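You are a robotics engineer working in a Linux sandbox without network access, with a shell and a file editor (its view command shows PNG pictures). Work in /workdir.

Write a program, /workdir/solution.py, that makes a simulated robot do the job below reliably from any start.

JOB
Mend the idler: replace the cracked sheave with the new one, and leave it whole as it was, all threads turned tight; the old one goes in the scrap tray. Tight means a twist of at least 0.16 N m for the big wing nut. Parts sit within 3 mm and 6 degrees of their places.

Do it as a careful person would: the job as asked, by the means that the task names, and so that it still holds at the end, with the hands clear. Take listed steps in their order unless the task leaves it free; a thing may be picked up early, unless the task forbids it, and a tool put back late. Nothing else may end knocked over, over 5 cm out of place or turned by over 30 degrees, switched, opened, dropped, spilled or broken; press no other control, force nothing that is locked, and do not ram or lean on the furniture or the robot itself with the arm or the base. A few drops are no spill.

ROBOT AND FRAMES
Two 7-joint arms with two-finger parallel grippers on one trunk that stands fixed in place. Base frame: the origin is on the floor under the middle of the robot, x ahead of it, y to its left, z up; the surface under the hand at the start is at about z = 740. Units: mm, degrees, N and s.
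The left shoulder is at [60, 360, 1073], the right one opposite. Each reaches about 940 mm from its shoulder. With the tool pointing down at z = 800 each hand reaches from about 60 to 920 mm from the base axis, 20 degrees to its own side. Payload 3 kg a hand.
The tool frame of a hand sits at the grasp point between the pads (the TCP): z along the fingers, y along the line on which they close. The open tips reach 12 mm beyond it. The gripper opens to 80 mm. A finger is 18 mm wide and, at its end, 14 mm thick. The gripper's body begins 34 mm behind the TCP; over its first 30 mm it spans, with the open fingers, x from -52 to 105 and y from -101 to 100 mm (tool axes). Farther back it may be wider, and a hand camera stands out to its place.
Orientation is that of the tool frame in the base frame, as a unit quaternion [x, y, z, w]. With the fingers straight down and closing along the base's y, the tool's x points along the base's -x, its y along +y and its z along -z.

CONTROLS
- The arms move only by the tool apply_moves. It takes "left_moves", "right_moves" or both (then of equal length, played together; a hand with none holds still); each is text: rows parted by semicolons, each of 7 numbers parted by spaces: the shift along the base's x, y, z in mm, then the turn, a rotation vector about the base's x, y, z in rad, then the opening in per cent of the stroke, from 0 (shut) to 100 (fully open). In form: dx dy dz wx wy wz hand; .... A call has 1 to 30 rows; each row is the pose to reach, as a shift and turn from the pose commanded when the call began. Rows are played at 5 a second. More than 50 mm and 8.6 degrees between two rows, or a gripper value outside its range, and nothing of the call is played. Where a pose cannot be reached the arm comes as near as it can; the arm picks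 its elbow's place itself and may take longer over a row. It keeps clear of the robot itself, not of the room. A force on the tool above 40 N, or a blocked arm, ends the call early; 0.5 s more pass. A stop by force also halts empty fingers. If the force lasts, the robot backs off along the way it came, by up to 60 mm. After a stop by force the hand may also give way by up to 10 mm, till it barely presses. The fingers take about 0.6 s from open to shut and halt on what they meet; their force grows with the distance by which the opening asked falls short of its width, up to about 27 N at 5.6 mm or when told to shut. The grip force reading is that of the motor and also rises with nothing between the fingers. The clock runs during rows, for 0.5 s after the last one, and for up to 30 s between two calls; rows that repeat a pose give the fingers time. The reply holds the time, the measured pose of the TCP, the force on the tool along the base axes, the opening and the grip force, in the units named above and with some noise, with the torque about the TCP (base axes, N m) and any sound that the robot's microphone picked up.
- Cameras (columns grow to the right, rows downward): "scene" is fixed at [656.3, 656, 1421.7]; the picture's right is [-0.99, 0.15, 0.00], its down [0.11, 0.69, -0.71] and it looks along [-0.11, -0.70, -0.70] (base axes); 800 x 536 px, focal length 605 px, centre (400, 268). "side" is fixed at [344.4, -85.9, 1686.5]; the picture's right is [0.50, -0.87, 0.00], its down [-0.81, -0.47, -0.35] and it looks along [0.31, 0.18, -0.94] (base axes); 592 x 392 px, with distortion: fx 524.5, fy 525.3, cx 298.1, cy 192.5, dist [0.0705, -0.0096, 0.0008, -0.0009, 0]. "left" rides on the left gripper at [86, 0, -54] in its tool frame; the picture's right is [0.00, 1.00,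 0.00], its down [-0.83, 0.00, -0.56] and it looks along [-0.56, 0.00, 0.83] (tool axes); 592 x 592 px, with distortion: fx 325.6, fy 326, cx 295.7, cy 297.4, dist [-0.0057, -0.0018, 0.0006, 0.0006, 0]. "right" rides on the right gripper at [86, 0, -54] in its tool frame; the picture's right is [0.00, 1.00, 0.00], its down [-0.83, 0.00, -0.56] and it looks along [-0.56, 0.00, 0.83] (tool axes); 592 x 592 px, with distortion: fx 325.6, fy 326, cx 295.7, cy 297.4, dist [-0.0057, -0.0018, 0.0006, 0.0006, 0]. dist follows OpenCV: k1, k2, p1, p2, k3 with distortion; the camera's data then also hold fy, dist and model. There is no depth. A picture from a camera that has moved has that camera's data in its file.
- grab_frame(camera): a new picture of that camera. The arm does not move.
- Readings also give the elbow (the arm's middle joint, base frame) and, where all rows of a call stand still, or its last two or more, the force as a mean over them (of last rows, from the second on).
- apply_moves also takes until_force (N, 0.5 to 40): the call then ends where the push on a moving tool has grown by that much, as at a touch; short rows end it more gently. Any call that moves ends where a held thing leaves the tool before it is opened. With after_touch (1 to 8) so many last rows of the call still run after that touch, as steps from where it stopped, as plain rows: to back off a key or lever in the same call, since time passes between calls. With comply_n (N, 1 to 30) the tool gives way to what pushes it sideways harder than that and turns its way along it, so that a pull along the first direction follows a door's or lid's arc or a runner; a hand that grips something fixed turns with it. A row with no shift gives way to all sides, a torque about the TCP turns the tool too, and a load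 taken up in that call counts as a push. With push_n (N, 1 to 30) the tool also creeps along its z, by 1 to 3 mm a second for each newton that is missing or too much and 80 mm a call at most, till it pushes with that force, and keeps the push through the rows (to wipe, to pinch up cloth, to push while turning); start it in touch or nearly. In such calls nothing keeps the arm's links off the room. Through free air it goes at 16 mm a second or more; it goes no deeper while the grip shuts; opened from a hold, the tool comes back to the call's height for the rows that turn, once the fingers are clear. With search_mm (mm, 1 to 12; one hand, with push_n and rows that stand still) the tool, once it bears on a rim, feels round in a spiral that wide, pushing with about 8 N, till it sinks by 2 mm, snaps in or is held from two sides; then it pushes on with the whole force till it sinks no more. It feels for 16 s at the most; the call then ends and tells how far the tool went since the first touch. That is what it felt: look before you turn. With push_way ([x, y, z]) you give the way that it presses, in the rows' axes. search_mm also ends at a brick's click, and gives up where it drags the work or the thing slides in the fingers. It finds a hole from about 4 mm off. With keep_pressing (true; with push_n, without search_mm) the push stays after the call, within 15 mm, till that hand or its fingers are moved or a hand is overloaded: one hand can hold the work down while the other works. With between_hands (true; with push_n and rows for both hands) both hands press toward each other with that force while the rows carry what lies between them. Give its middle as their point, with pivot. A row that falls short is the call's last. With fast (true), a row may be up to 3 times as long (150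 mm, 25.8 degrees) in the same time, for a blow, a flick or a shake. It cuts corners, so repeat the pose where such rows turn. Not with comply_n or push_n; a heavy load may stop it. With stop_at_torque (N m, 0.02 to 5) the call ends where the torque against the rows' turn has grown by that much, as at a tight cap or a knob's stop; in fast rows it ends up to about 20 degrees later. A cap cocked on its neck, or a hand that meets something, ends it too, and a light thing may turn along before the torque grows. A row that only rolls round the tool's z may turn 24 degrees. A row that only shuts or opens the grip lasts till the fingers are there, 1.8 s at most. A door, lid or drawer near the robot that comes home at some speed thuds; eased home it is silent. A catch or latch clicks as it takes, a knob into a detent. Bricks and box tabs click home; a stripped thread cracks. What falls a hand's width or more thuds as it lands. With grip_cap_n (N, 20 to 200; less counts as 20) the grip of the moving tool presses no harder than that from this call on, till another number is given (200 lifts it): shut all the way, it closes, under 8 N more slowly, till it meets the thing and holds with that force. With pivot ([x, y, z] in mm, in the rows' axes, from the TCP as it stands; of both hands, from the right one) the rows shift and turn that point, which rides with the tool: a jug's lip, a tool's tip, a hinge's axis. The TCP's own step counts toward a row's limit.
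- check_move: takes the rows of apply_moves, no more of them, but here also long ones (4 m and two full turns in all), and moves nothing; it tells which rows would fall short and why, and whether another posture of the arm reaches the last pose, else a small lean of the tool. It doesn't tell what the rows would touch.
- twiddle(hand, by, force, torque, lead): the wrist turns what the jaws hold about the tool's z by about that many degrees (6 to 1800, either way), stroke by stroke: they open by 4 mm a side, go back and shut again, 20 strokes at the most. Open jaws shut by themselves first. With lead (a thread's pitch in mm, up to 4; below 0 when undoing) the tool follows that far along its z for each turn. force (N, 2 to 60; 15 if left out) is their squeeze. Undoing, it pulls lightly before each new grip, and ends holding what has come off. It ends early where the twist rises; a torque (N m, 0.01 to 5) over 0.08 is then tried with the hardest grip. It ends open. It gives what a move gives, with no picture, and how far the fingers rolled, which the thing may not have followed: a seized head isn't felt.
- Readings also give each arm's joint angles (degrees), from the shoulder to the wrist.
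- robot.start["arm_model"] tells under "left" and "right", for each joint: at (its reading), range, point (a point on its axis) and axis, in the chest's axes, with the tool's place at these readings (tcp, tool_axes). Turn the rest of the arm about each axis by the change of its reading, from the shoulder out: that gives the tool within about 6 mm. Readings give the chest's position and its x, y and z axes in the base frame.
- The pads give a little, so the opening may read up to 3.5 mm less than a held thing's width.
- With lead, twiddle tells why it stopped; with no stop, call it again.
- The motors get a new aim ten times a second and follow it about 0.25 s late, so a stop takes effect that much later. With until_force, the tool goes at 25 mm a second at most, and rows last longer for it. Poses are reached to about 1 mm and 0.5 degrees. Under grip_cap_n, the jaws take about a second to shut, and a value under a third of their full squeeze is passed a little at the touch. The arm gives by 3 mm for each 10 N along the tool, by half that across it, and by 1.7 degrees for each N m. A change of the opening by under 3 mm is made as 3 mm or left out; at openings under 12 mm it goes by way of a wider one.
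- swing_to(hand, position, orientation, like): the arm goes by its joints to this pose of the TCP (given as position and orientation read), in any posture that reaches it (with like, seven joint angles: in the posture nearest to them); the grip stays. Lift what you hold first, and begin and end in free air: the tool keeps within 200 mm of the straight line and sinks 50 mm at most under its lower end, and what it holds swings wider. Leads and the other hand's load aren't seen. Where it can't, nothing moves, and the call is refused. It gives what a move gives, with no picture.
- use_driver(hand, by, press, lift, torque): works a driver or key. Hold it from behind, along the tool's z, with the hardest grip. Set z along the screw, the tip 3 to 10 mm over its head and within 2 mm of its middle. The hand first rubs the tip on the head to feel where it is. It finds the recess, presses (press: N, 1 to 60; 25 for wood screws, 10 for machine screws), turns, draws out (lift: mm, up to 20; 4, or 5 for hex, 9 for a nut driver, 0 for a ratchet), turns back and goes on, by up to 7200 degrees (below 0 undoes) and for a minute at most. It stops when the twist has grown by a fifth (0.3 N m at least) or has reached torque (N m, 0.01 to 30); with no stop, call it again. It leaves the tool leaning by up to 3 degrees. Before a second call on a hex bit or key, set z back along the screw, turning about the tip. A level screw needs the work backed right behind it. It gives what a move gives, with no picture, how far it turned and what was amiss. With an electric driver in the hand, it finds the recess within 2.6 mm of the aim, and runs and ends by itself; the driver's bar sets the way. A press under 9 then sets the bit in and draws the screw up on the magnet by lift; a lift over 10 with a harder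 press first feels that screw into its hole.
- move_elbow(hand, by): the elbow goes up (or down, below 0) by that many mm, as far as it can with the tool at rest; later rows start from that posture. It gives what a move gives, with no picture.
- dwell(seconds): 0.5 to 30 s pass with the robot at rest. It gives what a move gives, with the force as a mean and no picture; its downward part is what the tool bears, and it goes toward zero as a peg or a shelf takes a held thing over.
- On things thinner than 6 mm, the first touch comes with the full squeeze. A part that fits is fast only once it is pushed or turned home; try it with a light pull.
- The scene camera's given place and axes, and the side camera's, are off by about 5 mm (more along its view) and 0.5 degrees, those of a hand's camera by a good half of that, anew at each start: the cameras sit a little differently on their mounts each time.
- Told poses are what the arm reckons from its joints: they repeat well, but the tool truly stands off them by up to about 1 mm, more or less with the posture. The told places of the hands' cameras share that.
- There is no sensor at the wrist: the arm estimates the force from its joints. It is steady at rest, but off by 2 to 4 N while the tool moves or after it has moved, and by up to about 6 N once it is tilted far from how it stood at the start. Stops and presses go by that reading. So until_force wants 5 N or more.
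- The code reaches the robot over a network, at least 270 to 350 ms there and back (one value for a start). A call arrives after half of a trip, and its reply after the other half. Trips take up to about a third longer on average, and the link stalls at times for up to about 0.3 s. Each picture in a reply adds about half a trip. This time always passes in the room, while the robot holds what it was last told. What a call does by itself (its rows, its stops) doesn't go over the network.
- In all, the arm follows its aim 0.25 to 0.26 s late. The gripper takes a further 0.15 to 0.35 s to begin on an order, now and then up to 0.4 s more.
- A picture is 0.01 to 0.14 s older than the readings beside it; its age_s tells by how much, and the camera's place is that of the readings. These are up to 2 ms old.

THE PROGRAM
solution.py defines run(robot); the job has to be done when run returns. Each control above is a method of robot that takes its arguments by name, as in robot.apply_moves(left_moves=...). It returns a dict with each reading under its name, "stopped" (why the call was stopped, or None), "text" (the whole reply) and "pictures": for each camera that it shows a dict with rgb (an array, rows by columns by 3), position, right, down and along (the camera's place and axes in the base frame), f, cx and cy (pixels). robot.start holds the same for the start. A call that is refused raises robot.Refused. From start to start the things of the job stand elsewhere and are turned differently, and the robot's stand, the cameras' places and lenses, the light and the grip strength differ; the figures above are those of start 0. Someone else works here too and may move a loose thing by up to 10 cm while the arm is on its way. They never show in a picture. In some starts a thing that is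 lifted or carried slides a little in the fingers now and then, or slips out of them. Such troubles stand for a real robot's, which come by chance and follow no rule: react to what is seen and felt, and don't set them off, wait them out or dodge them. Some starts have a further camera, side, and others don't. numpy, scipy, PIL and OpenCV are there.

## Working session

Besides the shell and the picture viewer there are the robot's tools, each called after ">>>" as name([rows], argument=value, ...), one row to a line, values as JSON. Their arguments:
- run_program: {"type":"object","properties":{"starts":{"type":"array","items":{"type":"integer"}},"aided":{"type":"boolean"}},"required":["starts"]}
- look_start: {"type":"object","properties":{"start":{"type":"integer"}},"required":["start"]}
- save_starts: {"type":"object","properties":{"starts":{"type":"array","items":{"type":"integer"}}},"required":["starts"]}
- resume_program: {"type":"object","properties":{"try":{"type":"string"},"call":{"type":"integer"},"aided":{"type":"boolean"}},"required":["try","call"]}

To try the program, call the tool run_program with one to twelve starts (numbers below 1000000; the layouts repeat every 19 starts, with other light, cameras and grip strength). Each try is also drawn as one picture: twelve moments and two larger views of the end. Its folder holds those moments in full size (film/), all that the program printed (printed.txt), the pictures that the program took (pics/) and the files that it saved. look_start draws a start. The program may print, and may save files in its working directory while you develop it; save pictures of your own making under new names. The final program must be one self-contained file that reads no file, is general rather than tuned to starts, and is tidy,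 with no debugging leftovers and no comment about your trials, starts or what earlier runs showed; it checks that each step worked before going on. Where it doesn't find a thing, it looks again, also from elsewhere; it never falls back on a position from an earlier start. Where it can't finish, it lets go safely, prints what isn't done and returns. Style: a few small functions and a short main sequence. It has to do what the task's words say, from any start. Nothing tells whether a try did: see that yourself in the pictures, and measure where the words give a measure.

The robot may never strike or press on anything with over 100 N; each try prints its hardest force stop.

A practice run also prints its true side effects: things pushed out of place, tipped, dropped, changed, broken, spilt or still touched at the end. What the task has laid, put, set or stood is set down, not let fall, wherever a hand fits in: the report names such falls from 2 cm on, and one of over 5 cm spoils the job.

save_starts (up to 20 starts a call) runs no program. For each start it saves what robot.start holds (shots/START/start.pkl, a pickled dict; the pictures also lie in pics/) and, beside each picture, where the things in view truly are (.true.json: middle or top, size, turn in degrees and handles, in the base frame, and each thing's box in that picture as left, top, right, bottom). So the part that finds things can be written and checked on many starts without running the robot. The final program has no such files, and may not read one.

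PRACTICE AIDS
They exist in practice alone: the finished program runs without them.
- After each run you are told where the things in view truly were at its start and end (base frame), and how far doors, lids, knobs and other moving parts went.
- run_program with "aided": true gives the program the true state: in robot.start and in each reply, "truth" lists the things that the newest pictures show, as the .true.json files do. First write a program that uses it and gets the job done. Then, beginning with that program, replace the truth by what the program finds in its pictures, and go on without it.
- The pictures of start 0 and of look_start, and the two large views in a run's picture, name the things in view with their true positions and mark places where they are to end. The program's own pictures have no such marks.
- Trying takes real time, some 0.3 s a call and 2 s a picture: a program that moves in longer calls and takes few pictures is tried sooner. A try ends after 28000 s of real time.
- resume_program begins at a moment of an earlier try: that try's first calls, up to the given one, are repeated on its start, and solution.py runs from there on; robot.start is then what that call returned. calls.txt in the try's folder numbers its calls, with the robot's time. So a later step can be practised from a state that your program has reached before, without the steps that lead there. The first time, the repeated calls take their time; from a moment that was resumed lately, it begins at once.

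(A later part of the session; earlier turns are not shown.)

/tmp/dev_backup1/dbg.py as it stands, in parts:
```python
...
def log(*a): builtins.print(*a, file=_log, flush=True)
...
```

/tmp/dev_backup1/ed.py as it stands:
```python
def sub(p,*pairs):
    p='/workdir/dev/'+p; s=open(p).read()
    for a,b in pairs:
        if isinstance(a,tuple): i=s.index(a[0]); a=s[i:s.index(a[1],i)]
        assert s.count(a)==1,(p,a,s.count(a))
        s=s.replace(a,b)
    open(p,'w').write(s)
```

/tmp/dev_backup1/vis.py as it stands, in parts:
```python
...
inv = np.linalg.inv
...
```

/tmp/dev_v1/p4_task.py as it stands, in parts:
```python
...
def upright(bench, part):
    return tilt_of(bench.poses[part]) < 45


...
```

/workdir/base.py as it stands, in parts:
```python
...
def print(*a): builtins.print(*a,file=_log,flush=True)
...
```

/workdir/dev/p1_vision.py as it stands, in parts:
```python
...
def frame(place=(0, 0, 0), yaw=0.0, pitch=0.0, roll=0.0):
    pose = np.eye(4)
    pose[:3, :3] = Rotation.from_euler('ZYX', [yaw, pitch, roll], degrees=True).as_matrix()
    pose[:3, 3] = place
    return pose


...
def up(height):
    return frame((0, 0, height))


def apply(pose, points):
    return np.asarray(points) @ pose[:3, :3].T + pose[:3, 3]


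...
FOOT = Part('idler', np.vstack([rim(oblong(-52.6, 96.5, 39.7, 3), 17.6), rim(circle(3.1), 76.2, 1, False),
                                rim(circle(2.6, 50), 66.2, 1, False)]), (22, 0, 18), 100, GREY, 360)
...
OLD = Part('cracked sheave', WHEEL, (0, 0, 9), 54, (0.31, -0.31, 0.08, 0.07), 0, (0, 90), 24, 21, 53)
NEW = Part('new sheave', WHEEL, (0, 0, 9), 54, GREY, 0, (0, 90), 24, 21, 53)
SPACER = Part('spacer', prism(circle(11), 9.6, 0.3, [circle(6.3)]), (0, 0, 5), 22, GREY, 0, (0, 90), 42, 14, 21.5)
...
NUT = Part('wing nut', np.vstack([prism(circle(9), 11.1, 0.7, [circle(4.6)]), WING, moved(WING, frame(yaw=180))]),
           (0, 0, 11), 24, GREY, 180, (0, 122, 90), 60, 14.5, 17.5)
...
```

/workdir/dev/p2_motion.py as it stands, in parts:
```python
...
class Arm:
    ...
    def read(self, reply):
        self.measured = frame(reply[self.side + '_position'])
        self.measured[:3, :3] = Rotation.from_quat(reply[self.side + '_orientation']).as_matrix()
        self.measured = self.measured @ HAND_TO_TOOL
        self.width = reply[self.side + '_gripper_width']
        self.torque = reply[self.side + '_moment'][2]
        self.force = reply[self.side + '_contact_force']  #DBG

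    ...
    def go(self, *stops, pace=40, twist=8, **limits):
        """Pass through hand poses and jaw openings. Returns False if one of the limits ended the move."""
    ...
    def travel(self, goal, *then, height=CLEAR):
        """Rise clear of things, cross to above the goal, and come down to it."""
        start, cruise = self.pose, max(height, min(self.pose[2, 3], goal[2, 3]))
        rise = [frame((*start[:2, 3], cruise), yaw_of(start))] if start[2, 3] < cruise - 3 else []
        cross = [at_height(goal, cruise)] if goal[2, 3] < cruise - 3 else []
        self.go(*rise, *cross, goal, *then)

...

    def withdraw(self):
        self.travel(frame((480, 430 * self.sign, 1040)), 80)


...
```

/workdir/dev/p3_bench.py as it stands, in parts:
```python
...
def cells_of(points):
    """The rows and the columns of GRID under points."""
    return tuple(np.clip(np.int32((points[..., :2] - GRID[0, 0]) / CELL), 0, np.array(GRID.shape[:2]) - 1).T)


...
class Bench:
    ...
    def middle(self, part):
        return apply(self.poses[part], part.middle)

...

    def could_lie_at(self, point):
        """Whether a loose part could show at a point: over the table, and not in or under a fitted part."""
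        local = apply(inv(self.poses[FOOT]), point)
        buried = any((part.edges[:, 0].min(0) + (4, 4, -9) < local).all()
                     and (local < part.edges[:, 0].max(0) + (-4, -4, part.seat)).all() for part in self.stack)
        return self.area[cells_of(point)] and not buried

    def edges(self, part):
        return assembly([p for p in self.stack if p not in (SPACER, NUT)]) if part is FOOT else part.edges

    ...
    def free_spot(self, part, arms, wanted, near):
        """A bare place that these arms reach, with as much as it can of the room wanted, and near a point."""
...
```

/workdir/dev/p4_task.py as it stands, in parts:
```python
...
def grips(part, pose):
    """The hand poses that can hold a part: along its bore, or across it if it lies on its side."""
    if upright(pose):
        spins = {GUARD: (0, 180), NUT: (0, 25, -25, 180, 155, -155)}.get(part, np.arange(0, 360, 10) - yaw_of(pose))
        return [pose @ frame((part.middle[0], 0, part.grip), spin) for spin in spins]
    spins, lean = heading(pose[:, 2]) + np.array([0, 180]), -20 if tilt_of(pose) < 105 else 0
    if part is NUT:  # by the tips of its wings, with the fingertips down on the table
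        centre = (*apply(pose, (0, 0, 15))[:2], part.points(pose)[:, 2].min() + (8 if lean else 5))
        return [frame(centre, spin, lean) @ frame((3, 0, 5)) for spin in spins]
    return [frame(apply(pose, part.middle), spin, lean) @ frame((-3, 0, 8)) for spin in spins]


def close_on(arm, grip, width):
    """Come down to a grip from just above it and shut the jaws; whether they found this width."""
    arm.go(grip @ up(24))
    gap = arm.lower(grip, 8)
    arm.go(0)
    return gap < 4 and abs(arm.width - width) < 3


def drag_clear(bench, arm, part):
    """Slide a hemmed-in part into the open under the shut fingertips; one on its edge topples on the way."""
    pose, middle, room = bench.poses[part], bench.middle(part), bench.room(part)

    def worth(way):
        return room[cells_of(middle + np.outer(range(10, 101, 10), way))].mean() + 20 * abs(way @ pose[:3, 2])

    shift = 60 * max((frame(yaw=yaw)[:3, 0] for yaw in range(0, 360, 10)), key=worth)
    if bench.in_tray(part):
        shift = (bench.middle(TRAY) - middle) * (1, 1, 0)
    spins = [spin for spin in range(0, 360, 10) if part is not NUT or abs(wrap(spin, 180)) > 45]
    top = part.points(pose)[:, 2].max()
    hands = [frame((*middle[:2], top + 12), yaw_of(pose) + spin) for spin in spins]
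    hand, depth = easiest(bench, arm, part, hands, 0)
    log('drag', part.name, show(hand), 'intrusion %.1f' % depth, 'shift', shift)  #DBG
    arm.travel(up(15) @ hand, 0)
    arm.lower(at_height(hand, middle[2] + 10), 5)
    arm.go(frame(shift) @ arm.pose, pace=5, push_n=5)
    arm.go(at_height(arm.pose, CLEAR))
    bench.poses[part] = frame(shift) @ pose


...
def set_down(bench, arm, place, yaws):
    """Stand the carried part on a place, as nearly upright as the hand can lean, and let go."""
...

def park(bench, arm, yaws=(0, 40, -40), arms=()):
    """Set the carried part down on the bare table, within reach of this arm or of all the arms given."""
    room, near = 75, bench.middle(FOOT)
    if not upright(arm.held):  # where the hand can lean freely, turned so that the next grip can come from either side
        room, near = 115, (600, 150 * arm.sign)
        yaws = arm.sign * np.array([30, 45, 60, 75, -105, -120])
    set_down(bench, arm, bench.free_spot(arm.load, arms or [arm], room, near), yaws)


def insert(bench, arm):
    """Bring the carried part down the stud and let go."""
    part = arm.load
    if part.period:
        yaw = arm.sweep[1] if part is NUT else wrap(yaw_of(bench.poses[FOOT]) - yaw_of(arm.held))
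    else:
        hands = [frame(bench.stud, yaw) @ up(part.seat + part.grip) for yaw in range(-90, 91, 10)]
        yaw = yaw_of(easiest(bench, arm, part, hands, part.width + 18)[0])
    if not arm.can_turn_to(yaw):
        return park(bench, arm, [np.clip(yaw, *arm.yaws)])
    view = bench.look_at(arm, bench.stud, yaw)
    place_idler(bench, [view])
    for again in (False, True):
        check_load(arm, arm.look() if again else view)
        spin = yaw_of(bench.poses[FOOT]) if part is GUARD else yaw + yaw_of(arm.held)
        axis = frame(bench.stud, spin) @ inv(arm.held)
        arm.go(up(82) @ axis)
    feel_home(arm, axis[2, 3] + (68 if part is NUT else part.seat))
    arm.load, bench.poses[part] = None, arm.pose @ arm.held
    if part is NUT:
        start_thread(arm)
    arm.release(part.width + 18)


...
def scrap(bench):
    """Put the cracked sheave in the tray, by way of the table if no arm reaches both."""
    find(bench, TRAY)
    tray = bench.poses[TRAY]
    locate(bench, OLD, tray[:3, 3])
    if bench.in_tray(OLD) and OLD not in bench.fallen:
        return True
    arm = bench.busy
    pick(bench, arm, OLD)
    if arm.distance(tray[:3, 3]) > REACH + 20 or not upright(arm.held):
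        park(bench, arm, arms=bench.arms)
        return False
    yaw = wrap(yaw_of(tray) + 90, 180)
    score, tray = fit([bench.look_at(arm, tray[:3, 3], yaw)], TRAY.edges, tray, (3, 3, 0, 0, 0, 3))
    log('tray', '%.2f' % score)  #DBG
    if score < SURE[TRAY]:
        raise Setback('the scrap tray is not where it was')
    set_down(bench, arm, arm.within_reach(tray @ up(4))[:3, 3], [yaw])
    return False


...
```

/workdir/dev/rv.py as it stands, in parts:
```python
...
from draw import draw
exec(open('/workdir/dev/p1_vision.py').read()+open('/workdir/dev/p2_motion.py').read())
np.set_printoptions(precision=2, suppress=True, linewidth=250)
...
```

```bash
cd /workdir; for k in 4 9 15; do echo "== $k"; grep -B4 'passed its limit' runs/026_start$k/log.txt | grep -v '^SETBACK\|^  pic' | sed 's/stops so far.*//; s/(the readings.*//' | cut -c1-250; done
```

```text
== 4
find wing nut 0.41 [627.1 -67.9 742.9 y74.2 t55.2,-8.3] err [ 68.11 -91.53   1.  ] tyaw 133.0 ttilt 122 leaning
STATE wing nut tilt 56 err [ 68.11 -91.53   5.17] tyaw 133.0 ttilt 122
grip wing nut [640.5 -70.3 753.7 y-10.0 t-19.7,3.4] intrusion 6.9
drag wing nut [636.1 -69.5 773.7 y4.2 t-0.0,0.0] intrusion 3.3 shift [-60.   0.   0.]
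  go l t864 [636.1 -69.5 788.7 y4.2 t0.0,0.0] -> [635.6 -71.6 794.4 y4.5 t-0.5,0.2] w 62.2 E [ 277  157 1206] F [0.7, 1.0, 2.1] Mz 0.25  stopped in row 6 (left hand): the force on the tool passed its limit at 52 N 
--
pick wing nut 0.44 [596.9 324.5 752.2 y119.9 t-51.5,-27.5]DOWN err [-0.71 -0.55 -0.43] tyaw -59.0 ttilt 122
  go l t1375 [587.5 319.0 774.0 y30.4 t0.0,0.0] -> [587.6 319.2 774.5 y30.3 t0.3,0.2] w 62.4 E [ 257  187 1266] F [-0.3, -0.6, -1.4] Mz 0.25   
  go l t1378 [587.5 319.0 750.0 y30.4 t0.0,0.0] -> [587.7 319.2 752.3 y30.4 t0.3,0.1] w 62.4 E [ 269  185 1253] F [-1.6, -0.3, 4.1] Mz 0.3 {'until_force': 8}  
  go l t1379 [587.5 319.0 750.0 y30.4 t0.0,0.0] -> [587.3 320.4 752.5 y30.7 t0.3,-0.2] w 55.9 E [ 269  185 1253] F [0.8, 0.3, -0.7] Mz 0.25  stopped in row 1 (left hand): the force on the tool passed its limit at 40 N 
== 9
pick wing nut 0.38 [580.4 -78.5 748.7 y-33.3 t60.6,-29.3]DOWN err [-1.04  1.1  -0.49] tyaw 61.0 ttilt 90
  go r t331 [586.6 -82.0 776.3 y-29.7 t-17.3,9.7] -> [586.9 -81.8 776.6 y-29.5 t-17.4,9.5] w 61.4 E [ 278 -240 1283] F [-0.9, 1.1, 0.5] Mz 0.09  
  go r t333 [593.7 -86.0 753.7 y-29.7 t-17.3,9.7] -> [594.2 -86.1 755.4 y-29.3 t-17.4,9.3] w 61.1 E [ 289 -235 1269] F [-1.8, 0.2, 4.1] Mz 0.1 {'until_force': 8} 
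  go r t334 [593.7 -86.0 753.7 y-29.7 t-17.3,9.7] -> [594.7 -86.0 755.5 y-29.5 t-17.4,9.6] w 43.4 E [ 288 -234 1269] F [-0.2, 0.3, 0.8] Mz 0.09  stopped in row 1 (right hand): the force on the tool passed its limit at 40 N 
== 15
grip cable guard [522.5 -17.9 761.6 y76.4 t-4.6,-19.4] intrusion -8.8
drag cable guard [523.8 -12.5 782.2 y-0.4 t0.0,-0.0] intrusion -34.2 shift [-10.42  59.09   0.  ]
  go l t794 [523.8 -12.5 797.2 y-0.4 t0.0,0.0] -> [524.1 -12.8 797.8 y-0.7 t-0.2,-0.2] w 0.0 E [ 198  152 1283] F [-1.8, -0.7, -0.7] Mz -0.08  
  go l t796 [523.8 -12.5 765.1 y-0.4 t0.0,0.0] -> [524.5 -12.8 782.8 y-0.7 t-0.1,-0.2] w 0.0 E [ 204  148 1275] F [-1.4, 0.3, -0.3] Mz -0.02 {'until_force': 5} stopped in row 7 (left hand): the force on the tool changed by as much as was asked; the c
  go l t798 [514.1 46.3 782.8 y-0.7 t-0.1,-0.2] -> [518.5 18.0 782.7 y-0.7 t-0.2,0.0] w 4.9 E [ 205  160 1287] F [-2.7, 1.4, 2.3] Mz -0.11 {'push_n': 5} stopped in row 8 (left hand): the force on the tool passed its limit at 40 N 
```

```bash
cd /workdir; python3 - <<'EOF'
import re,glob,numpy as np
for f in sorted(glob.glob('runs/023_*/log.txt')):
    E=np.array([[int(x) for x in m.split()] for m in re.findall(r' E \[([-\d ]*)\]',open(f).read())])
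    print(f[9:16],abs(E[:,1]).max(),E[:,2].min(),end=' | ')
print()
for k in (4,12):
    L=[l for l in open(f'runs/026_start{k}/log.txt') if l.startswith(('  go','TUMBLE','set down','grip'))]
    y=[abs(int(re.search(r' E \[([-\d ]*)\]',l).group(1).split()[1])) if ' E [' in l else 0 for l in L]
    i=int(np.argmax(y))
    for l in L[i-9:i+6]: print(re.sub(r'-> \[[^]]*\]| F \[.*','',l.rstrip())[:130])
    print()
EOF
grep -B3 -A1 'fell short' runs/026_start9/log.txt | cut -c1-170
```

```text
start19 385 1223 | start20 408 1164 | start21 412 1156 | start22 378 1168 | start23 408 1153 | start24 378 1160 | start25 382 1191 | start26 382 1124 | start27 405 1171 | start28 425 1183 | start29 389 1131 | start30 380 1145 | 
  go l t1420 [557.2 148.1 753.7 y32.8 t-16.7,-10.7]  w 62.4 E [ 178  104 1237]
  go l t1422 [557.2 148.1 753.7 y32.8 t-16.7,-10.7]  w 43.2 E [ 178  104 1237]
  go l t1424 [557.2 148.1 862.0 y32.8 t-16.7,-10.7]  w 43.2 E [ 122  130 1295]
set down wing nut [574.9 27.7 758.2 y30.0 t37.8,20.7] intrusion -4.2
  go l t1427 [574.9 27.7 783.2 y30.0 t37.8,20.7]  w 33.1 E [ 223  169 1281]
  go l t1428 [569.5 66.8 862.0 y30.9 t20.0,11.2]  w 0.0 E [ 225  169 1280]
  go l t1430 [569.5 66.8 862.0 y30.9 t20.0,11.2]  w 40.1 E [ 225  169 1280]
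  go l t1432 [594.5 26.8 890.0 y0.0 t0.0,-0.0]  w 40.1 E [ 186  155 1294]
  go l t1433 [594.5 106.8 890.0 y0.0 t-0.0,-0.0]  w 40.1 E [ 188  179 1314]
  go l t1439 [480.0 430.0 1040.0 y-0.0 t0.0,0.0]  w 79.9 E [  23  526 1351]
  go r t1442 [688.9 -165.0 890.0 y-0.0 t0.0,0.0]  w 79.9 E [ 285 -296 1301]
  go r t1444 [688.9 -85.0 890.0 y0.0 t0.0,0.0]  w 79.9 E [ 293 -266 1281]
grip cable guard [663.3 -128.6 804.8 y80.9 t-0.6,-0.4] intrusion -18.3
  go r t1452 [662.9 -128.9 849.8 y80.9 t-0.6,-0.4]  w 48.0 E [ 301 -316 1287]
  go r t1453 [663.1 -128.1 828.8 y80.9 t-0.5,-0.4]  w 48.0 E [ 310 -314 1278]

  go l t522 [737.0 206.0 890.0 y-0.0 t0.0,-0.0]  w 47.2 E [ 316  337 1272]
  go l t524 [737.0 286.0 890.0 y0.0 t0.0,-0.0]  w 47.2 E [ 309  364 1282]
grip cable guard [712.3 246.2 753.0 y41.0 t0.0,0.0] intrusion -5.0
  go l t529 [712.3 246.2 798.0 y41.0 t0.0,0.0]  w 47.2 E [ 331  333 1254]
  go l t530 [712.7 246.4 777.0 y41.0 t-0.0,-0.0]  w 47.2 E [ 338  330 1241]
  go l t533 [712.7 246.4 753.0 y41.0 t-0.0,-0.0]  w 47.2 E [ 345  328 1227]
  go l t535 [712.7 246.4 753.0 y41.0 t-0.0,-0.0]  w 29.2 E [ 347  329 1226]
  go l t537 [712.7 246.4 862.0 y41.0 t-0.0,-0.0]  w 29.2 E [ 306  334 1284]
  go l t540 [640.0 212.0 870.0 y31.3 t-20.3,34.9]  w 29.2 E [ 277  488 1280]
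  go l t542 [640.0 212.0 812.0 y31.3 t-20.3,34.9]  w 29.2 E [ 306  499 1235]
TUMBLE cable guard [640.0 212.0 812.0 y31.3 t-20.3,34.9] [640.8 212.0 812.8 y31.5 t-20.5,34.6]
  go l t544 [640.0 212.0 880.0 y31.3 t-20.3,34.9]  w 69.8 E [ 270  486 1288]
  go l t547 [640.0 212.0 900.0 y-0.0 t0.0,-0.0]  w 69.8 E [ 257  357 1333]
  go l t548 [665.0 172.0 890.0 y-0.0 t-0.0,-0.0]  w 69.8 E [ 284  343 1310]
  go l t550 [665.0 252.0 890.0 y-0.0 t-0.0,-0.0]  w 69.8 E [ 272  369 1321]

  go l t1002 [558.2 348.4 754.0 y-0.0 t-0.0,-0.0] -> [559.5 348.9 755.2 y0.3 t-0.0,0.1] w 21.1 E [ 282  450 1294] F [1.0, -1.2, 0.5] Mz -0.1   stops so far: 1, the hardes
  go l t1004 [558.2 348.4 862.0 y-0.0 t-0.0,-0.0] -> [559.1 348.8 862.8 y0.3 t0.1,0.1] w 21.1 E [ 210  423 1356] F [0.9, -0.3, 1.7] Mz -0.02   stops so far: 1, the hardes
  go l t1018 [678.0 540.0 870.0 y48.6 t36.4,42.2] -> [664.1 514.8 869.1 y42.8 t35.9,35.7] w 21.1 E [ 359  490 1065] F [3.8, -0.1, -2.6] Mz 0.11   stops so far: 1, the har
SETBACK the left hand fell short
== cycle
```

```bash
cd /workdir; grep -v '^  pic' runs/026_start15/log.txt | awk '/^TUMBLE/{n++} n==2' | grep '^STATE\|^grip\|^set down\|until_force\|SETB\|^pick' | sed 's/stops so far.*//; s/ E \[[^]]*\]//; s/stopped in row.*: the force on the tool changed.*/TOUCH/; s/Mz [-0-9.]*//; s/{.until_force.: .}//' | cut -c1-170 | head -64
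```

```text
STATE wing nut tilt 91 err [ 0.3  -0.72 -0.04] tyaw -87.0 ttilt 90
grip wing nut [563.4 208.6 753.7 y3.2 t-20.0,-1.1] intrusion -2.6
pick wing nut 0.43 [546.8 208.0 748.5 y-174.8 t87.0,3.0]DOWN err [-0.24 -0.44 -0.62] tyaw -87.0 ttilt 90
  go l t295 [561.9 208.8 753.7 y3.2 t-20.0,-1.1] -> [562.1 209.0 755.1 y3.0 t-19.8,-1.0] w 61.8 F [-4.1, 0.5, 1.1]   
set down wing nut [529.6 11.6 753.7 y45.0 t-14.0,-14.0] intrusion -3.2
  go l t304 [529.6 11.6 754.2 y45.0 t-14.0,-14.0] -> [530.6 11.8 755.0 y44.7 t-13.9,-13.8] w 43.5 F [-2.5, 2.1, 1.1]   
STATE wing nut tilt 85 err [ 1.97 -1.55  0.84] tyaw -45.0 ttilt 90
grip wing nut [532.6 12.1 753.7 y45.1 t-14.0,-14.0] intrusion -2.7
pick wing nut 0.34 [519.6 0.9 747.8 y-169.0 t45.0,44.5] err [ 0.42 -1.36 -0.2 ] tyaw -45.0 ttilt 90
  go l t320 [529.9 11.1 753.7 y45.1 t-14.0,-14.0] -> [530.5 10.9 755.0 y44.9 t-14.0,-13.9] w 61.3 F [-2.5, 1.4, 1.5]   
set down wing nut [536.4 210.5 753.7 y30.0 t-17.2,-9.8] intrusion -2.6
  go l t330 [536.4 210.5 754.2 y30.0 t-17.2,-9.8] -> [537.4 210.5 755.1 y30.1 t-17.4,-9.9] w 43.2 F [0.5, 1.8, 2.2]   
STATE wing nut tilt 83 err [ 0.95 -1.24  1.12] tyaw -61.0 ttilt 90
grip wing nut [539.4 210.1 753.7 y27.8 t-17.6,-9.2] intrusion -2.9
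pick wing nut 0.34 [524.6 202.8 747.7 y169.3 t61.7,27.3] err [ 0.24 -1.17  0.05] tyaw -61.0 ttilt 90
  go l t345 [537.3 209.4 753.7 y27.8 t-17.6,-9.2] -> [537.2 209.8 754.8 y27.7 t-17.8,-9.1] w 61.0 F [-3.5, 0.2, 3.6]   
set down wing nut [532.5 4.6 753.3 y30.0 t-15.7,-9.0] intrusion -2.4
  go l t355 [532.5 4.6 753.8 y30.0 t-15.7,-9.0] -> [532.9 4.1 754.8 y29.9 t-15.9,-8.9] w 43.5 F [-2.1, 0.3, 0.3]   
STATE wing nut tilt 83 err [ 0.41 -1.44  1.1 ] tyaw -60.0 ttilt 90
grip wing nut [534.8 4.1 753.7 y29.7 t-17.3,-9.8] intrusion -2.6
pick wing nut 0.41 [520.3 -3.8 747.8 y177.5 t60.0,29.2] err [-0.21 -1.43  0.04] tyaw -60.0 ttilt 90
  go l t371 [532.7 3.3 753.7 y29.7 t-17.3,-9.8] -> [532.9 3.0 755.5 y29.5 t-17.0,-9.9] w 61.3 F [-1.3, 0.7, 0.4]   TOUCH
set down wing nut [514.7 158.4 755.1 y30.0 t-15.7,-9.0] intrusion -3.9
SETBACK the wing nut slipped
STATE wing nut tilt 84 err [ 1.46 -1.48  0.95] tyaw 172.0 ttilt 90
grip wing nut [567.0 31.5 753.7 y-95.5 t1.9,19.9] intrusion -2.6
pick wing nut 0.31 [568.6 48.0 747.8 y99.2 t-6.1,-81.3] err [ 1.41 -0.91 -0.07] tyaw 172.0 ttilt 90
  go l t425 [567.1 33.6 753.7 y-95.5 t1.9,19.9] -> [567.0 33.8 755.1 y-95.5 t1.9,19.8] w 62.1 F [-2.9, -0.1, -1.1]   TOUCH
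set down wing nut [535.6 211.4 754.9 y45.0 t-13.5,-13.5] intrusion -4.2
  go l t437 [535.6 211.4 755.4 y45.0 t-13.5,-13.5] -> [535.1 211.4 755.2 y44.9 t-13.7,-13.1] w 43.5 F [-2.1, -1.6, -0.2]   
STATE wing nut tilt 89 err [ 0.18 -1.16  0.21] tyaw -47.0 ttilt 90
grip wing nut [535.8 211.4 753.7 y44.0 t-14.2,-13.8] intrusion -2.6
pick wing nut 0.45 [523.6 200.2 748.0 y50.6 t45.6,44.3] err [-0.52 -1.11 -0.71] tyaw -47.0 ttilt 90
  go l t453 [534.1 210.4 753.7 y44.0 t-14.2,-13.8] -> [534.7 210.4 754.8 y44.2 t-14.3,-13.8] w 61.3 F [-3.5, 0.9, 0.7]   
set down wing nut [531.6 5.6 753.7 y45.0 t-14.0,-14.0] intrusion -3.2
  go l t462 [531.6 5.6 754.2 y45.0 t-14.0,-14.0] -> [532.3 6.0 755.3 y45.0 t-14.3,-14.1] w 43.5 F [-2.3, 0.5, 0.4]   
STATE wing nut tilt 90 err [-0.06 -0.86  0.01] tyaw -47.0 ttilt 90
grip wing nut [533.6 6.7 753.7 y44.5 t-14.1,-13.9] intrusion -2.7
pick wing nut 0.42 [521.2 -4.6 748.2 y46.1 t45.8,44.2] err [-0.86 -0.99 -0.69] tyaw -47.0 ttilt 90
  go l t478 [532.0 5.8 753.7 y44.5 t-14.1,-13.9] -> [532.1 5.5 755.2 y44.6 t-14.3,-13.9] w 61.3 F [-3.8, -2.0, 1.8]   
set down wing nut [511.6 149.6 753.7 y45.0 t-14.0,-14.0] intrusion -3.2
  go l t487 [511.6 149.6 754.2 y45.0 t-14.0,-14.0] -> [511.7 150.2 755.2 y44.7 t-14.1,-13.8] w 43.2 F [-1.3, 1.7, 1.4]   
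STATE wing nut tilt 89 err [-0.01 -1.01  0.19] tyaw -46.0 ttilt 90
grip wing nut [511.0 149.0 753.7 y-135.0 t14.0,14.0] intrusion -2.7
pick wing nut 0.43 [501.5 138.8 748.0 y49.6 t45.5,44.5] err [ 0.39 -1.44 -0.82] tyaw -46.0 ttilt 90
  go l t504 [512.6 149.8 753.7 y-135.0 t14.0,14.0] -> [512.8 150.3 755.1 y-134.8 t14.0,14.2] w 61.3 F [-3.0, -1.0, 3.9]   
set down wing nut [536.5 215.4 757.6 y30.0 t37.8,20.7] intrusion -4.2
  go l t516 [536.5 215.4 754.6 y30.0 t37.8,20.7] -> [536.1 216.4 760.7 y29.9 t37.8,20.6] w 42.9 F [-1.9, -2.6, -1.2]   TOUCH
STATE wing nut tilt 0 err [ 1.1  -0.86  0.  ] tyaw 105.0 ttilt 0
grip wing nut [542.1 221.1 754.5 y-50.4 t0.0,0.0] intrusion -6.5
pick wing nut 0.44 [541.8 221.5 740.0 y105.0 t0.0,0.0] err [ 0.8 -0.5  0. ] tyaw 105.0 ttilt 0
  go l t533 [541.8 221.5 754.5 y-50.4 t0.0,-0.0] -> [541.7 222.1 755.5 y-50.4 t-0.1,-0.3] w 35.9 F [-2.9, 0.3, -0.8]   
```

```bash
cd /workdir; awk '$2>305 && $2<350' runs/026_start15/calls.txt | cut -c1-30 | tr '\n' '|'; echo; for k in 2 4 7 9 12 15; do echo "$k: $(awk '{print $4}' runs/026_start$k/calls.txt | uniq -c | grep check_move | awk '{print $1}' | sort -n | uniq -c | tr '\n' ';')"; done;  for k in 19 20 21 22 23 24 25 26 27 28 29 30; do echo -n "$k: $(awk '{print $4}' runs/023_start$k/calls.txt | uniq -c | grep check_move | awk '{print $1}' | sort -n | uniq -c | tr -s ' ' | tr '\n' ';') "; done; echo; grep -v '^  pic' runs/026_start4/log.txt | grep '^STATE\|^grip\|^set down\|SETB\|^TUMB' | sed 's/err.*tyaw/ty/; s/wing nut //' | cut -c1-100 | sed -n 3,62p
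```

```text
149 306.4 s apply_moves|150 308.6 s apply_moves|151 308.9 s grab_frame|152 310.6 s apply_moves|153 310.8 s grab_frame|154 313.4 s check_move|155 316.1 s apply_moves|156 316.4 s grab_frame|157 317.8 s apply_moves|158 320.2 s apply_moves|159 322.2 s apply_moves|160 324.2 s apply_moves|161 324.6 s check_move|162 327.0 s apply_moves|163 329.6 s apply_moves|164 331.8 s apply_moves|165 334.3 s apply_moves|166 334.6 s grab_frame|167 336.0 s apply_moves|168 336.3 s grab_frame|169 338.8 s check_move|170 341.2 s apply_moves|171 341.5 s grab_frame|172 342.9 s apply_moves|173 345.3 s apply_moves|174 347.2 s apply_moves|175 349.9 s apply_moves|
2:      41 1;      1 12;      1 22;      4 30;
4:      99 1;      5 2;      7 30;
7:      54 1;      2 2;      6 30;
9:      51 1;      8 2;      1 3;      6 30;
12:      41 1;      1 2;      3 30;
15:      62 1;      3 2;      2 30;
19:  13 1; 20:  15 1; 21:  16 1; 22:  13 1; 23:  14 1; 24:  14 1; 25:  13 1; 26:  13 1; 27:  13 1; 28:  13 1; 29:  15 1; 30:  13 1; 
grip [564.2 -5.5 754.5 y10.2 t0.0,0.0] intrusion -6.5
TUMBLE [564.0 68.0 815.0 y-91.2 t-25.2,-34.7] [564.1 67.9 815.1 y-91.3 t-25.3,-34.9]
STATE tilt 82 ty -48.0 ttilt 90
grip [588.1 146.9 753.7 y44.8 t-14.0,-13.9] intrusion -2.9
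set down [576.5 28.6 753.0 y30.0 t-14.6,-8.4] intrusion -2.4
STATE tilt 85 ty -62.0 ttilt 90
grip [577.2 29.2 753.7 y29.4 t-17.3,-9.7] intrusion -2.7
set down [593.9 398.4 755.4 y30.0 t-17.1,-9.8] intrusion -3.9
STATE tilt 89 ty -61.0 ttilt 90
grip [595.1 400.7 753.7 y29.8 t-17.3,-9.8] intrusion -2.7
set down [584.4 298.6 753.7 y30.0 t-17.2,-9.8] intrusion -2.6
STATE tilt 84 ty -61.0 ttilt 90
grip [583.0 299.3 753.7 y-149.4 t17.1,10.0] intrusion -2.7
set down [655.9 341.1 756.9 y30.0 t37.8,20.7] intrusion -4.3
SETBACK the slipped
STATE tilt 89 ty 149.0 ttilt 90
grip [579.6 341.8 753.7 y-121.1 t10.2,17.0] intrusion -2.7
set down [561.2 141.2 757.6 y-105.0 t-10.5,-43.1] intrusion -4.9
SETBACK the slipped
STATE tilt 123 ty 23.0 ttilt 122
grip [585.1 108.1 750.0 y-65.5 t0.0,0.0] intrusion -2.0
set down [601.4 327.0 756.1 y30.0 t-17.2,-9.8] intrusion -4.5
STATE tilt 87 ty 119.0 ttilt 90
grip [601.3 325.4 753.7 y28.5 t-17.5,-9.4] intrusion -2.7
set down [565.6 191.6 753.7 y45.0 t-14.0,-14.0] intrusion -2.5
STATE tilt 88 ty 136.0 ttilt 90
grip [564.5 191.8 753.7 y-134.5 t13.9,14.1] intrusion -2.7
set down [600.4 325.4 757.5 y30.0 t37.8,20.7] intrusion -4.9
SETBACK the slipped
STATE tilt 0 ty 20.0 ttilt 0
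grip [607.3 228.8 754.5 y-5.6 t0.0,0.0] intrusion -6.5
SETBACK the slipped
STATE tilt 118 ty -1.0 ttilt 122
grip [616.7 174.5 750.0 y-90.0 t0.0,0.0] intrusion 6.7
SETBACK the had to be drawn clear first
STATE tilt 58 ty 5.0 ttilt 90
grip [630.9 148.6 794.6 y-1.4 t-20.0,0.5] intrusion -15.0
SETBACK the is not where it was
STATE tilt 86 ty 5.0 ttilt 90
grip [622.1 176.7 753.7 y-84.8 t-1.8,19.9] intrusion 7.0
SETBACK the had to be drawn clear first
STATE tilt 95 ty 4.0 ttilt 90
grip [584.6 222.6 753.7 y-87.3 t-0.9,20.0] intrusion -1.9
set down [602.6 327.2 755.7 y30.0 t-17.2,-9.8] intrusion -4.2
STATE tilt 84 ty 120.0 ttilt 90
grip [600.3 328.5 753.7 y-148.2 t16.9,10.4] intrusion -2.7
set down [573.9 27.1 756.9 y30.0 t37.8,20.7] intrusion -4.0
STATE tilt 0 ty -75.0 ttilt 0
grip [580.1 33.5 754.5 y-49.3 t0.0,0.0] intrusion -6.5
TUMBLE [560.0 106.0 815.0 y-67.8 t37.8,2.3] [560.2 105.5 815.7 y-68.1 t37.9,2.8]
STATE tilt 121 ty -80.0 ttilt 122
grip [507.8 97.5 750.0 y9.6 t0.0,0.0] intrusion -2.0
set down [570.8 264.2 754.3 y60.0 t16.9,30.3] intrusion -2.6
STATE tilt 113 ty -29.0 ttilt 122
grip [564.6 256.5 750.0 y59.7 t0.0,0.0] intrusion -2.0
set down [560.3 150.2 751.9 y30.0 t23.9,13.6] intrusion -0.9
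STATE tilt 114 ty -59.0 ttilt 122
grip [555.7 147.9 750.0 y31.5 t0.0,0.0] intrusion -2.0
SETBACK the slipped
STATE tilt 115 ty -54.0 ttilt 122
```

```bash
cd /workdir; python3 - <<'EOF'
import re,glob,numpy as np
for f in sorted(glob.glob('runs/023_*/log.txt'))[:6]+sorted(glob.glob('runs/026_*/log.txt')):
    o=[]
    for m in re.finditer(r'  go (.) t\d+ \[([-\d.]+) ([-\d.]+) 890.0 y-?0.0 .* E \[([-\d ]*)\]',open(f).read()):
        s=1 if m[1]=='l' else -1; h=np.array([float(m[2])-60,float(m[3])-360*s]); e=np.array(m[4].split(),float)[:2]-[60,360*s]
        o.append(s*(h[0]*e[1]-h[1]*e[0])/np.linalg.norm(h))
    print(f[5:16],np.int32(np.percentile(o,[0,10,50,90,100])))
EOF
```

```text
023_start19 [ 2  8 27 46 51]
023_start20 [ 1 27 44 55 57]
023_start21 [-1 30 37 49 57]
023_start22 [ 0  2  7 29 32]
023_start23 [-14  -5  12  26  33]
023_start24 [ 1  5 21 39 52]
026_start12 [-4 21 36 60 71]
026_start15 [-103  -84  -51   39   65]
026_start2/ [ 0 13 22 41 50]
026_start4/ [-123 -100  -10   27   54]
026_start7/ [-24  -6   6  24  52]
026_start9/ [-58 -51  26  61  70]
```

```bash
cd /workdir; export PYTHONPATH=$PYTHONPATH:/workdir/dev; python3 - <<'EOF'
from ed import sub
sub('p2_motion.py',
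("    def withdraw(self):",'''    def straighten(self):
        """Stand the hand upright and raise the elbow, which wanders sideways while the hand leans."""
        self.go(frame(self.pose[:3, 3]))
        with suppress(self.robot.Refused):
            self.read(self.robot.move_elbow(hand=self.side, by=150))

    def withdraw(self):'''))
sub('p3_bench.py',
(("    def could_lie_at(self, point):","    def edges(self, part):"),
'''    def could_lie_at(self, point):
        """Whether a loose part could show at a point: over the table, and not in or under a piece of the idler."""
        local = apply(inv(self.poses[FOOT]), point)
        tops = {FOOT: 19, **{part: part.seat + part.edges[:, 0, 2].max() for part in self.stack}}
        buried = any(local[2] < top and (part.edges[:, 0, :2].min(0) + 2 < local[:2]).all()
                     and (local[:2] < part.edges[:, 0, :2].max(0) - 2).all() for part, top in tops.items())
        return self.area[cells_of(point)] and not buried

'''))
sub('p4_task.py',
("+ (8 if lean else 5))","+ (9 if lean else 6.3))"),
("    arm.travel(up(15) @ hand, 0)\n","    arm.go(0)\n    arm.travel(up(15) @ hand)\n"),
(("def park(bench, arm","def insert(bench"),
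'''def park(bench, arm, yaws=(0, 40, -40), arms=()):
    """Set the carried part down on the bare table, within reach of this arm or of all the arms given."""
    part, arms = arm.load, arms or [arm]
    if upright(arm.held):
        return set_down(bench, arm, bench.free_spot(part, arms, 75, bench.middle(FOOT)), yaws)
    backward = part is NUT and arm.held[0, 2] > 0  # then it is turned about, to be gripped from its other side
    yaws = arm.sign * np.array([-120, -105, -135] if backward else [30, 0, 60])
    set_down(bench, arm, bench.free_spot(part, arms, 115, (600, 150 * arm.sign)), yaws)
    arm.straighten()


'''))
EOF
grep -h 'in hand' runs/023_*/log.txt runs/016_*/log.txt runs/017_*/log.txt | python3 -c "
import sys,re,numpy as np
for l in sys.stdin:
    m=re.findall(r'\[([-\d.]+) ([-\d.]+) ([-\d.]+) y([-\d.]+) t([-\d.]+),([-\d.]+)\]',l)
    a,w=np.array(m[0],float),np.array(m[2],float); d=a-w
    if abs(d[:3]).max()>1.6 or abs(d[4:]).max()>3.5: print(l[:170].rstrip())
"; grep -h 'in hand' runs/023_*/log.txt | awk '{n=$3; s=($4+0>0)?$4:$5; if(!(n in m)||s<m[n])m[n]=s} END{for(k in m)print k,m[k]}'
```

```text
spacer 0.16
new 0.58
wing 0.36
cable 0.14
```

```bash
cd /workdir; grep 'in hand' runs/023_*/log.txt | sed 's/runs.023_//; s/.log.txt:in hand//; s/new sheave/sheave/; s/cable guard/guard/; s/wing nut/nut/' | sort -k3,3n | head -8 | cut -c1-200; echo; grep '^idler\|^on stud\|^pick\|^tray\|^calibrate' runs/023_*/log.txt | sed 's/runs.023_//; s/.log.txt:/ /; s/new sheave/sheave/; s/cracked sheave/old/; s/cable guard/guard/; s/wing nut/nut/; s/on stud /stud_/; s/pick /pick_/; s/calibrate [a-z]*/cal/' | awk '{print $2,$3,$1}' | sort -k1,1 -k2,2n | awk '{c[$1]++; if(c[$1]<=4) s[$1]=s[$1]" "$2"("substr($3,6)")"} END{for(k in s)print k,c[k],s[k]}' | sort; echo; grep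 '^find' runs/023_*/log.txt | sed 's/runs.023_//; s/.log.txt:find / /; s/new sheave/sheave/; s/cracked sheave/old/; s/cable guard/guard/; s/wing nut/nut/; s/scrap tray/tray/' | awk '{print $2,$3,$1}' | sort -k1,1 -k2,2n | awk '{c[$1]++; if(c[$1]<=6) s[$1]=s[$1]" "$2"("substr($3,6)")"} END{for(k in s)print k,c[k],s[k]}' | sort
```

```text
start21 guard 0.14 [-25.2 0.3 -13.0 y0.7 t0.0,0.0] | free 0.87 [-24.4 0.1 -17.4 y-0.1 t0.0,-0.1] | was [-25.0 -0.0 -13.0 y-0.0 t-0.0,-0.0] 
start29 spacer 0.16 [0.7 0.1 -13.9 y0.0 t0.3,0.1] | free 0.65 [1.5 0.2 -18.4 y0.0 t-2.2,-0.3] | was [0.0 -0.0 -14.0 y0.0 t-0.0,0.0] 
start24 guard 0.18 [25.3 -0.6 -13.2 y-179.6 t-0.3,-0.2] | free 0.90 [25.8 0.2 -16.6 y-179.8 t-1.6,-0.1] | was [25.0 0.0 -13.0 y180.0 t-0.0,0.0] 
start19 guard 0.22 [-25.0 -0.7 -13.1 y-0.5 t-0.4,-0.1] | free 0.87 [-24.0 0.1 -17.4 y0.2 t0.1,0.1] | was [-25.0 -0.0 -13.0 y-0.0 t0.0,-0.0] 
start24 nut 0.36 [0.0 0.1 -14.5 y154.4 t0.2,-0.1] | free 0.38 [-0.9 0.5 -13.6 y154.9 t-0.1,-1.9] | was [0.0 0.0 -14.5 y155.0 t-0.0,-0.0] 
start20 nut 0.40 [-0.0 0.0 -14.5 y154.4 t0.2,-0.3] | free 0.40 [0.4 0.1 -14.9 y154.6 t0.6,-0.5] | was [0.0 -0.0 -14.5 y154.4 t0.1,-0.2] 
start21 nut 0.40 [0.3 0.1 -14.4 y154.8 t0.2,-0.1] | free 0.42 [-0.3 0.4 -14.0 y155.5 t0.3,-1.5] | was [-0.0 0.0 -14.5 y155.0 t0.0,-0.0] 
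start24 nut 0.40 [0.1 0.1 -14.5 y154.7 t0.5,-0.3] | free 0.42 [-0.3 0.4 -14.3 y155.0 t0.8,-1.6] | was [0.0 0.1 -14.5 y154.4 t0.2,-0.1] 

cal 24  0.54(25) 0.55(29) 0.56(21) 0.56(23)
idler 288  0.29(25) 0.35(25) 0.48(25) 0.48(30)
pick_guard 24  0.69(25) 0.70(24) 0.70(26) 0.71(22)
pick_nut 12  0.46(28) 0.46(30) 0.47(20) 0.47(21)
pick_old 12  0.62(25) 0.64(19) 0.64(20) 0.64(27)
pick_sheave 18  0.01(23) 0.85(19) 0.86(22) 0.87(27)
pick_spacer 25  0.00(24) 0.48(21) 0.50(20) 0.50(22)
stud_guard 24  0.77(23) 0.77(24) 0.78(19) 0.79(19)
stud_nut 48  0.47(25) 0.47(26) 0.48(30) 0.49(29)
stud_old 12  0.71(19) 0.71(24) 0.71(26) 0.72(20)
stud_sheave 12  0.75(19) 0.76(22) 0.76(23) 0.76(24)
stud_spacer 24  0.36(24) 0.40(29) 0.40(30) 0.41(23)
tray 12  0.78(23) 0.78(25) 0.80(21) 0.80(22)

guard 12  0.92(19) 0.92(21) 0.92(23) 0.92(24) 0.92(26) 0.93(22)
idler 132  0.52(30) 0.53(30) 0.54(23) 0.54(24) 0.54(25) 0.54(29)
nut 12  0.53(21) 0.54(20) 0.54(23) 0.54(24) 0.54(28) 0.54(29)
old 24  0.85(19) 0.85(20) 0.85(21) 0.85(21) 0.86(20) 0.86(24)
sheave 20  0.24(21) 0.34(21) 0.91(20) 0.91(20) 0.91(23) 0.91(25)
spacer 13  0.84(21) 0.85(23) 0.85(26) 0.85(28) 0.85(29) 0.86(24)
tray 48  0.82(20) 0.84(20) 0.84(20) 0.84(21) 0.84(21) 0.84(27)
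```

```bash
cd /workdir; grep '^idler\|^calib\|^correction\|^find idler' runs/023_start25/log.txt | head -16 | cut -c1-140; grep -h '^correction' runs/0[12]*/log.txt | sed 's/correction [a-z]* //; s/[][]/ /g' | sort -u | python3 -c "
import sys,numpy as np
a=np.array([l.split() for l in sys.stdin if len(l.split())==6],float); print(len(a)); print(a.mean(0).round(2),a.std(0).round(2),abs(a).max(0))"; for f in runs/02[356]_*/log.txt; do grep -A0 '^idler' $f | head -10 | awk -v f=$f '{s=s" "$2} END{print substr(f,6,11),s}'; done
```

```text
find idler 0.54 [691.6 5.8 744.3 y-119.2 t0.0,0.0]  
calibrate left 0.61 [686.2 -0.6 741.5 y-119.3 t0.0,0.0]
idler 0.60 [686.6 -0.8 740.0 y-119.3 t0.0,0.0] 
idler 0.35 [685.8 0.7 740.0 y-119.2 t0.0,0.0] 
idler 0.29 [686.4 2.5 740.0 y-119.3 t0.0,0.0] 
idler 0.58 [692.0 3.7 740.0 y-119.3 t0.0,0.0] 
correction left [3.66 4.57 4.47] [0.19 0.17 0.13]
calibrate right 0.54 [691.7 5.8 744.2 y-119.2 t0.0,0.0]
idler 0.54 [692.8 6.0 740.0 y-119.3 t0.0,0.0] 
idler 0.56 [692.3 4.7 740.0 y-119.4 t0.0,0.0] 
idler 0.55 [692.3 4.6 740.0 y-119.4 t0.0,0.0] 
idler 0.54 [692.3 4.5 740.0 y-119.4 t0.0,0.0] 
correction right [-1.56 -2.51  4.02] [-0.18  0.06 -0.  ]
find idler 0.55 [692.5 4.5 739.7 y-119.2 t0.0,0.0]  
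idler 0.55 [692.4 4.5 740.0 y-119.3 t0.0,0.0] 
idler 0.48 [692.0 4.0 740.0 y-119.3 t0.0,0.0] 
94
[ 0.22  0.24 -0.81 -0.    0.04  0.01] [1.7  2.   3.94 0.2  0.16 0.14] [4.44 4.57 7.5  0.53 0.42 0.35]
023_start19  0.63  0.60  0.60  0.57  0.64 
023_start20  0.62  0.62  0.62  0.59  0.61 
023_start21  0.63  0.63  0.60  0.57  0.55 
023_start22  0.63  0.63  0.62  0.62  0.58 
023_start23  0.61  0.59  0.58  0.58  0.56 
023_start24  0.58  0.58  0.57  0.58  0.58 
023_start25  0.60  0.35  0.29  0.58  0.54 
023_start26  0.65  0.61  0.60  0.60  0.57 
023_start27  0.62  0.60  0.59  0.60  0.60 
023_start28  0.63  0.63  0.61  0.59  0.62 
023_start29  0.60  0.61  0.57  0.59  0.55 
023_start30  0.60  0.60  0.58  0.60  0.58 
025_start19  0.63  0.61  0.61  0.58  0.35 
025_start21  0.63  0.63  0.61  0.58  0.60 
025_start22  0.57  0.59  0.58  0.58  0.60 
025_start24  0.58  0.59  0.57  0.58  0.46 
025_start25  0.60  0.35  0.29  0.35  0.37 
025_start26  0.56  0.59  0.59  0.58  0.59 
025_start29  0.60  0.61  0.58  0.59  0.59 
025_start30  0.58  0.59  0.57  0.57  0.56 
026_start12  0.65  0.64  0.60  0.60  0.55 
026_start15  0.62  0.61  0.57  0.59  0.56 
026_start2/  0.64  0.60  0.60  0.57  0.53 
026_start4/  0.61  0.59  0.57  0.57  0.58 
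026_start7/  0.60  0.58  0.57  0.58  0.57 
026_start9/  0.62  0.62  0.60  0.58  0.61 
```

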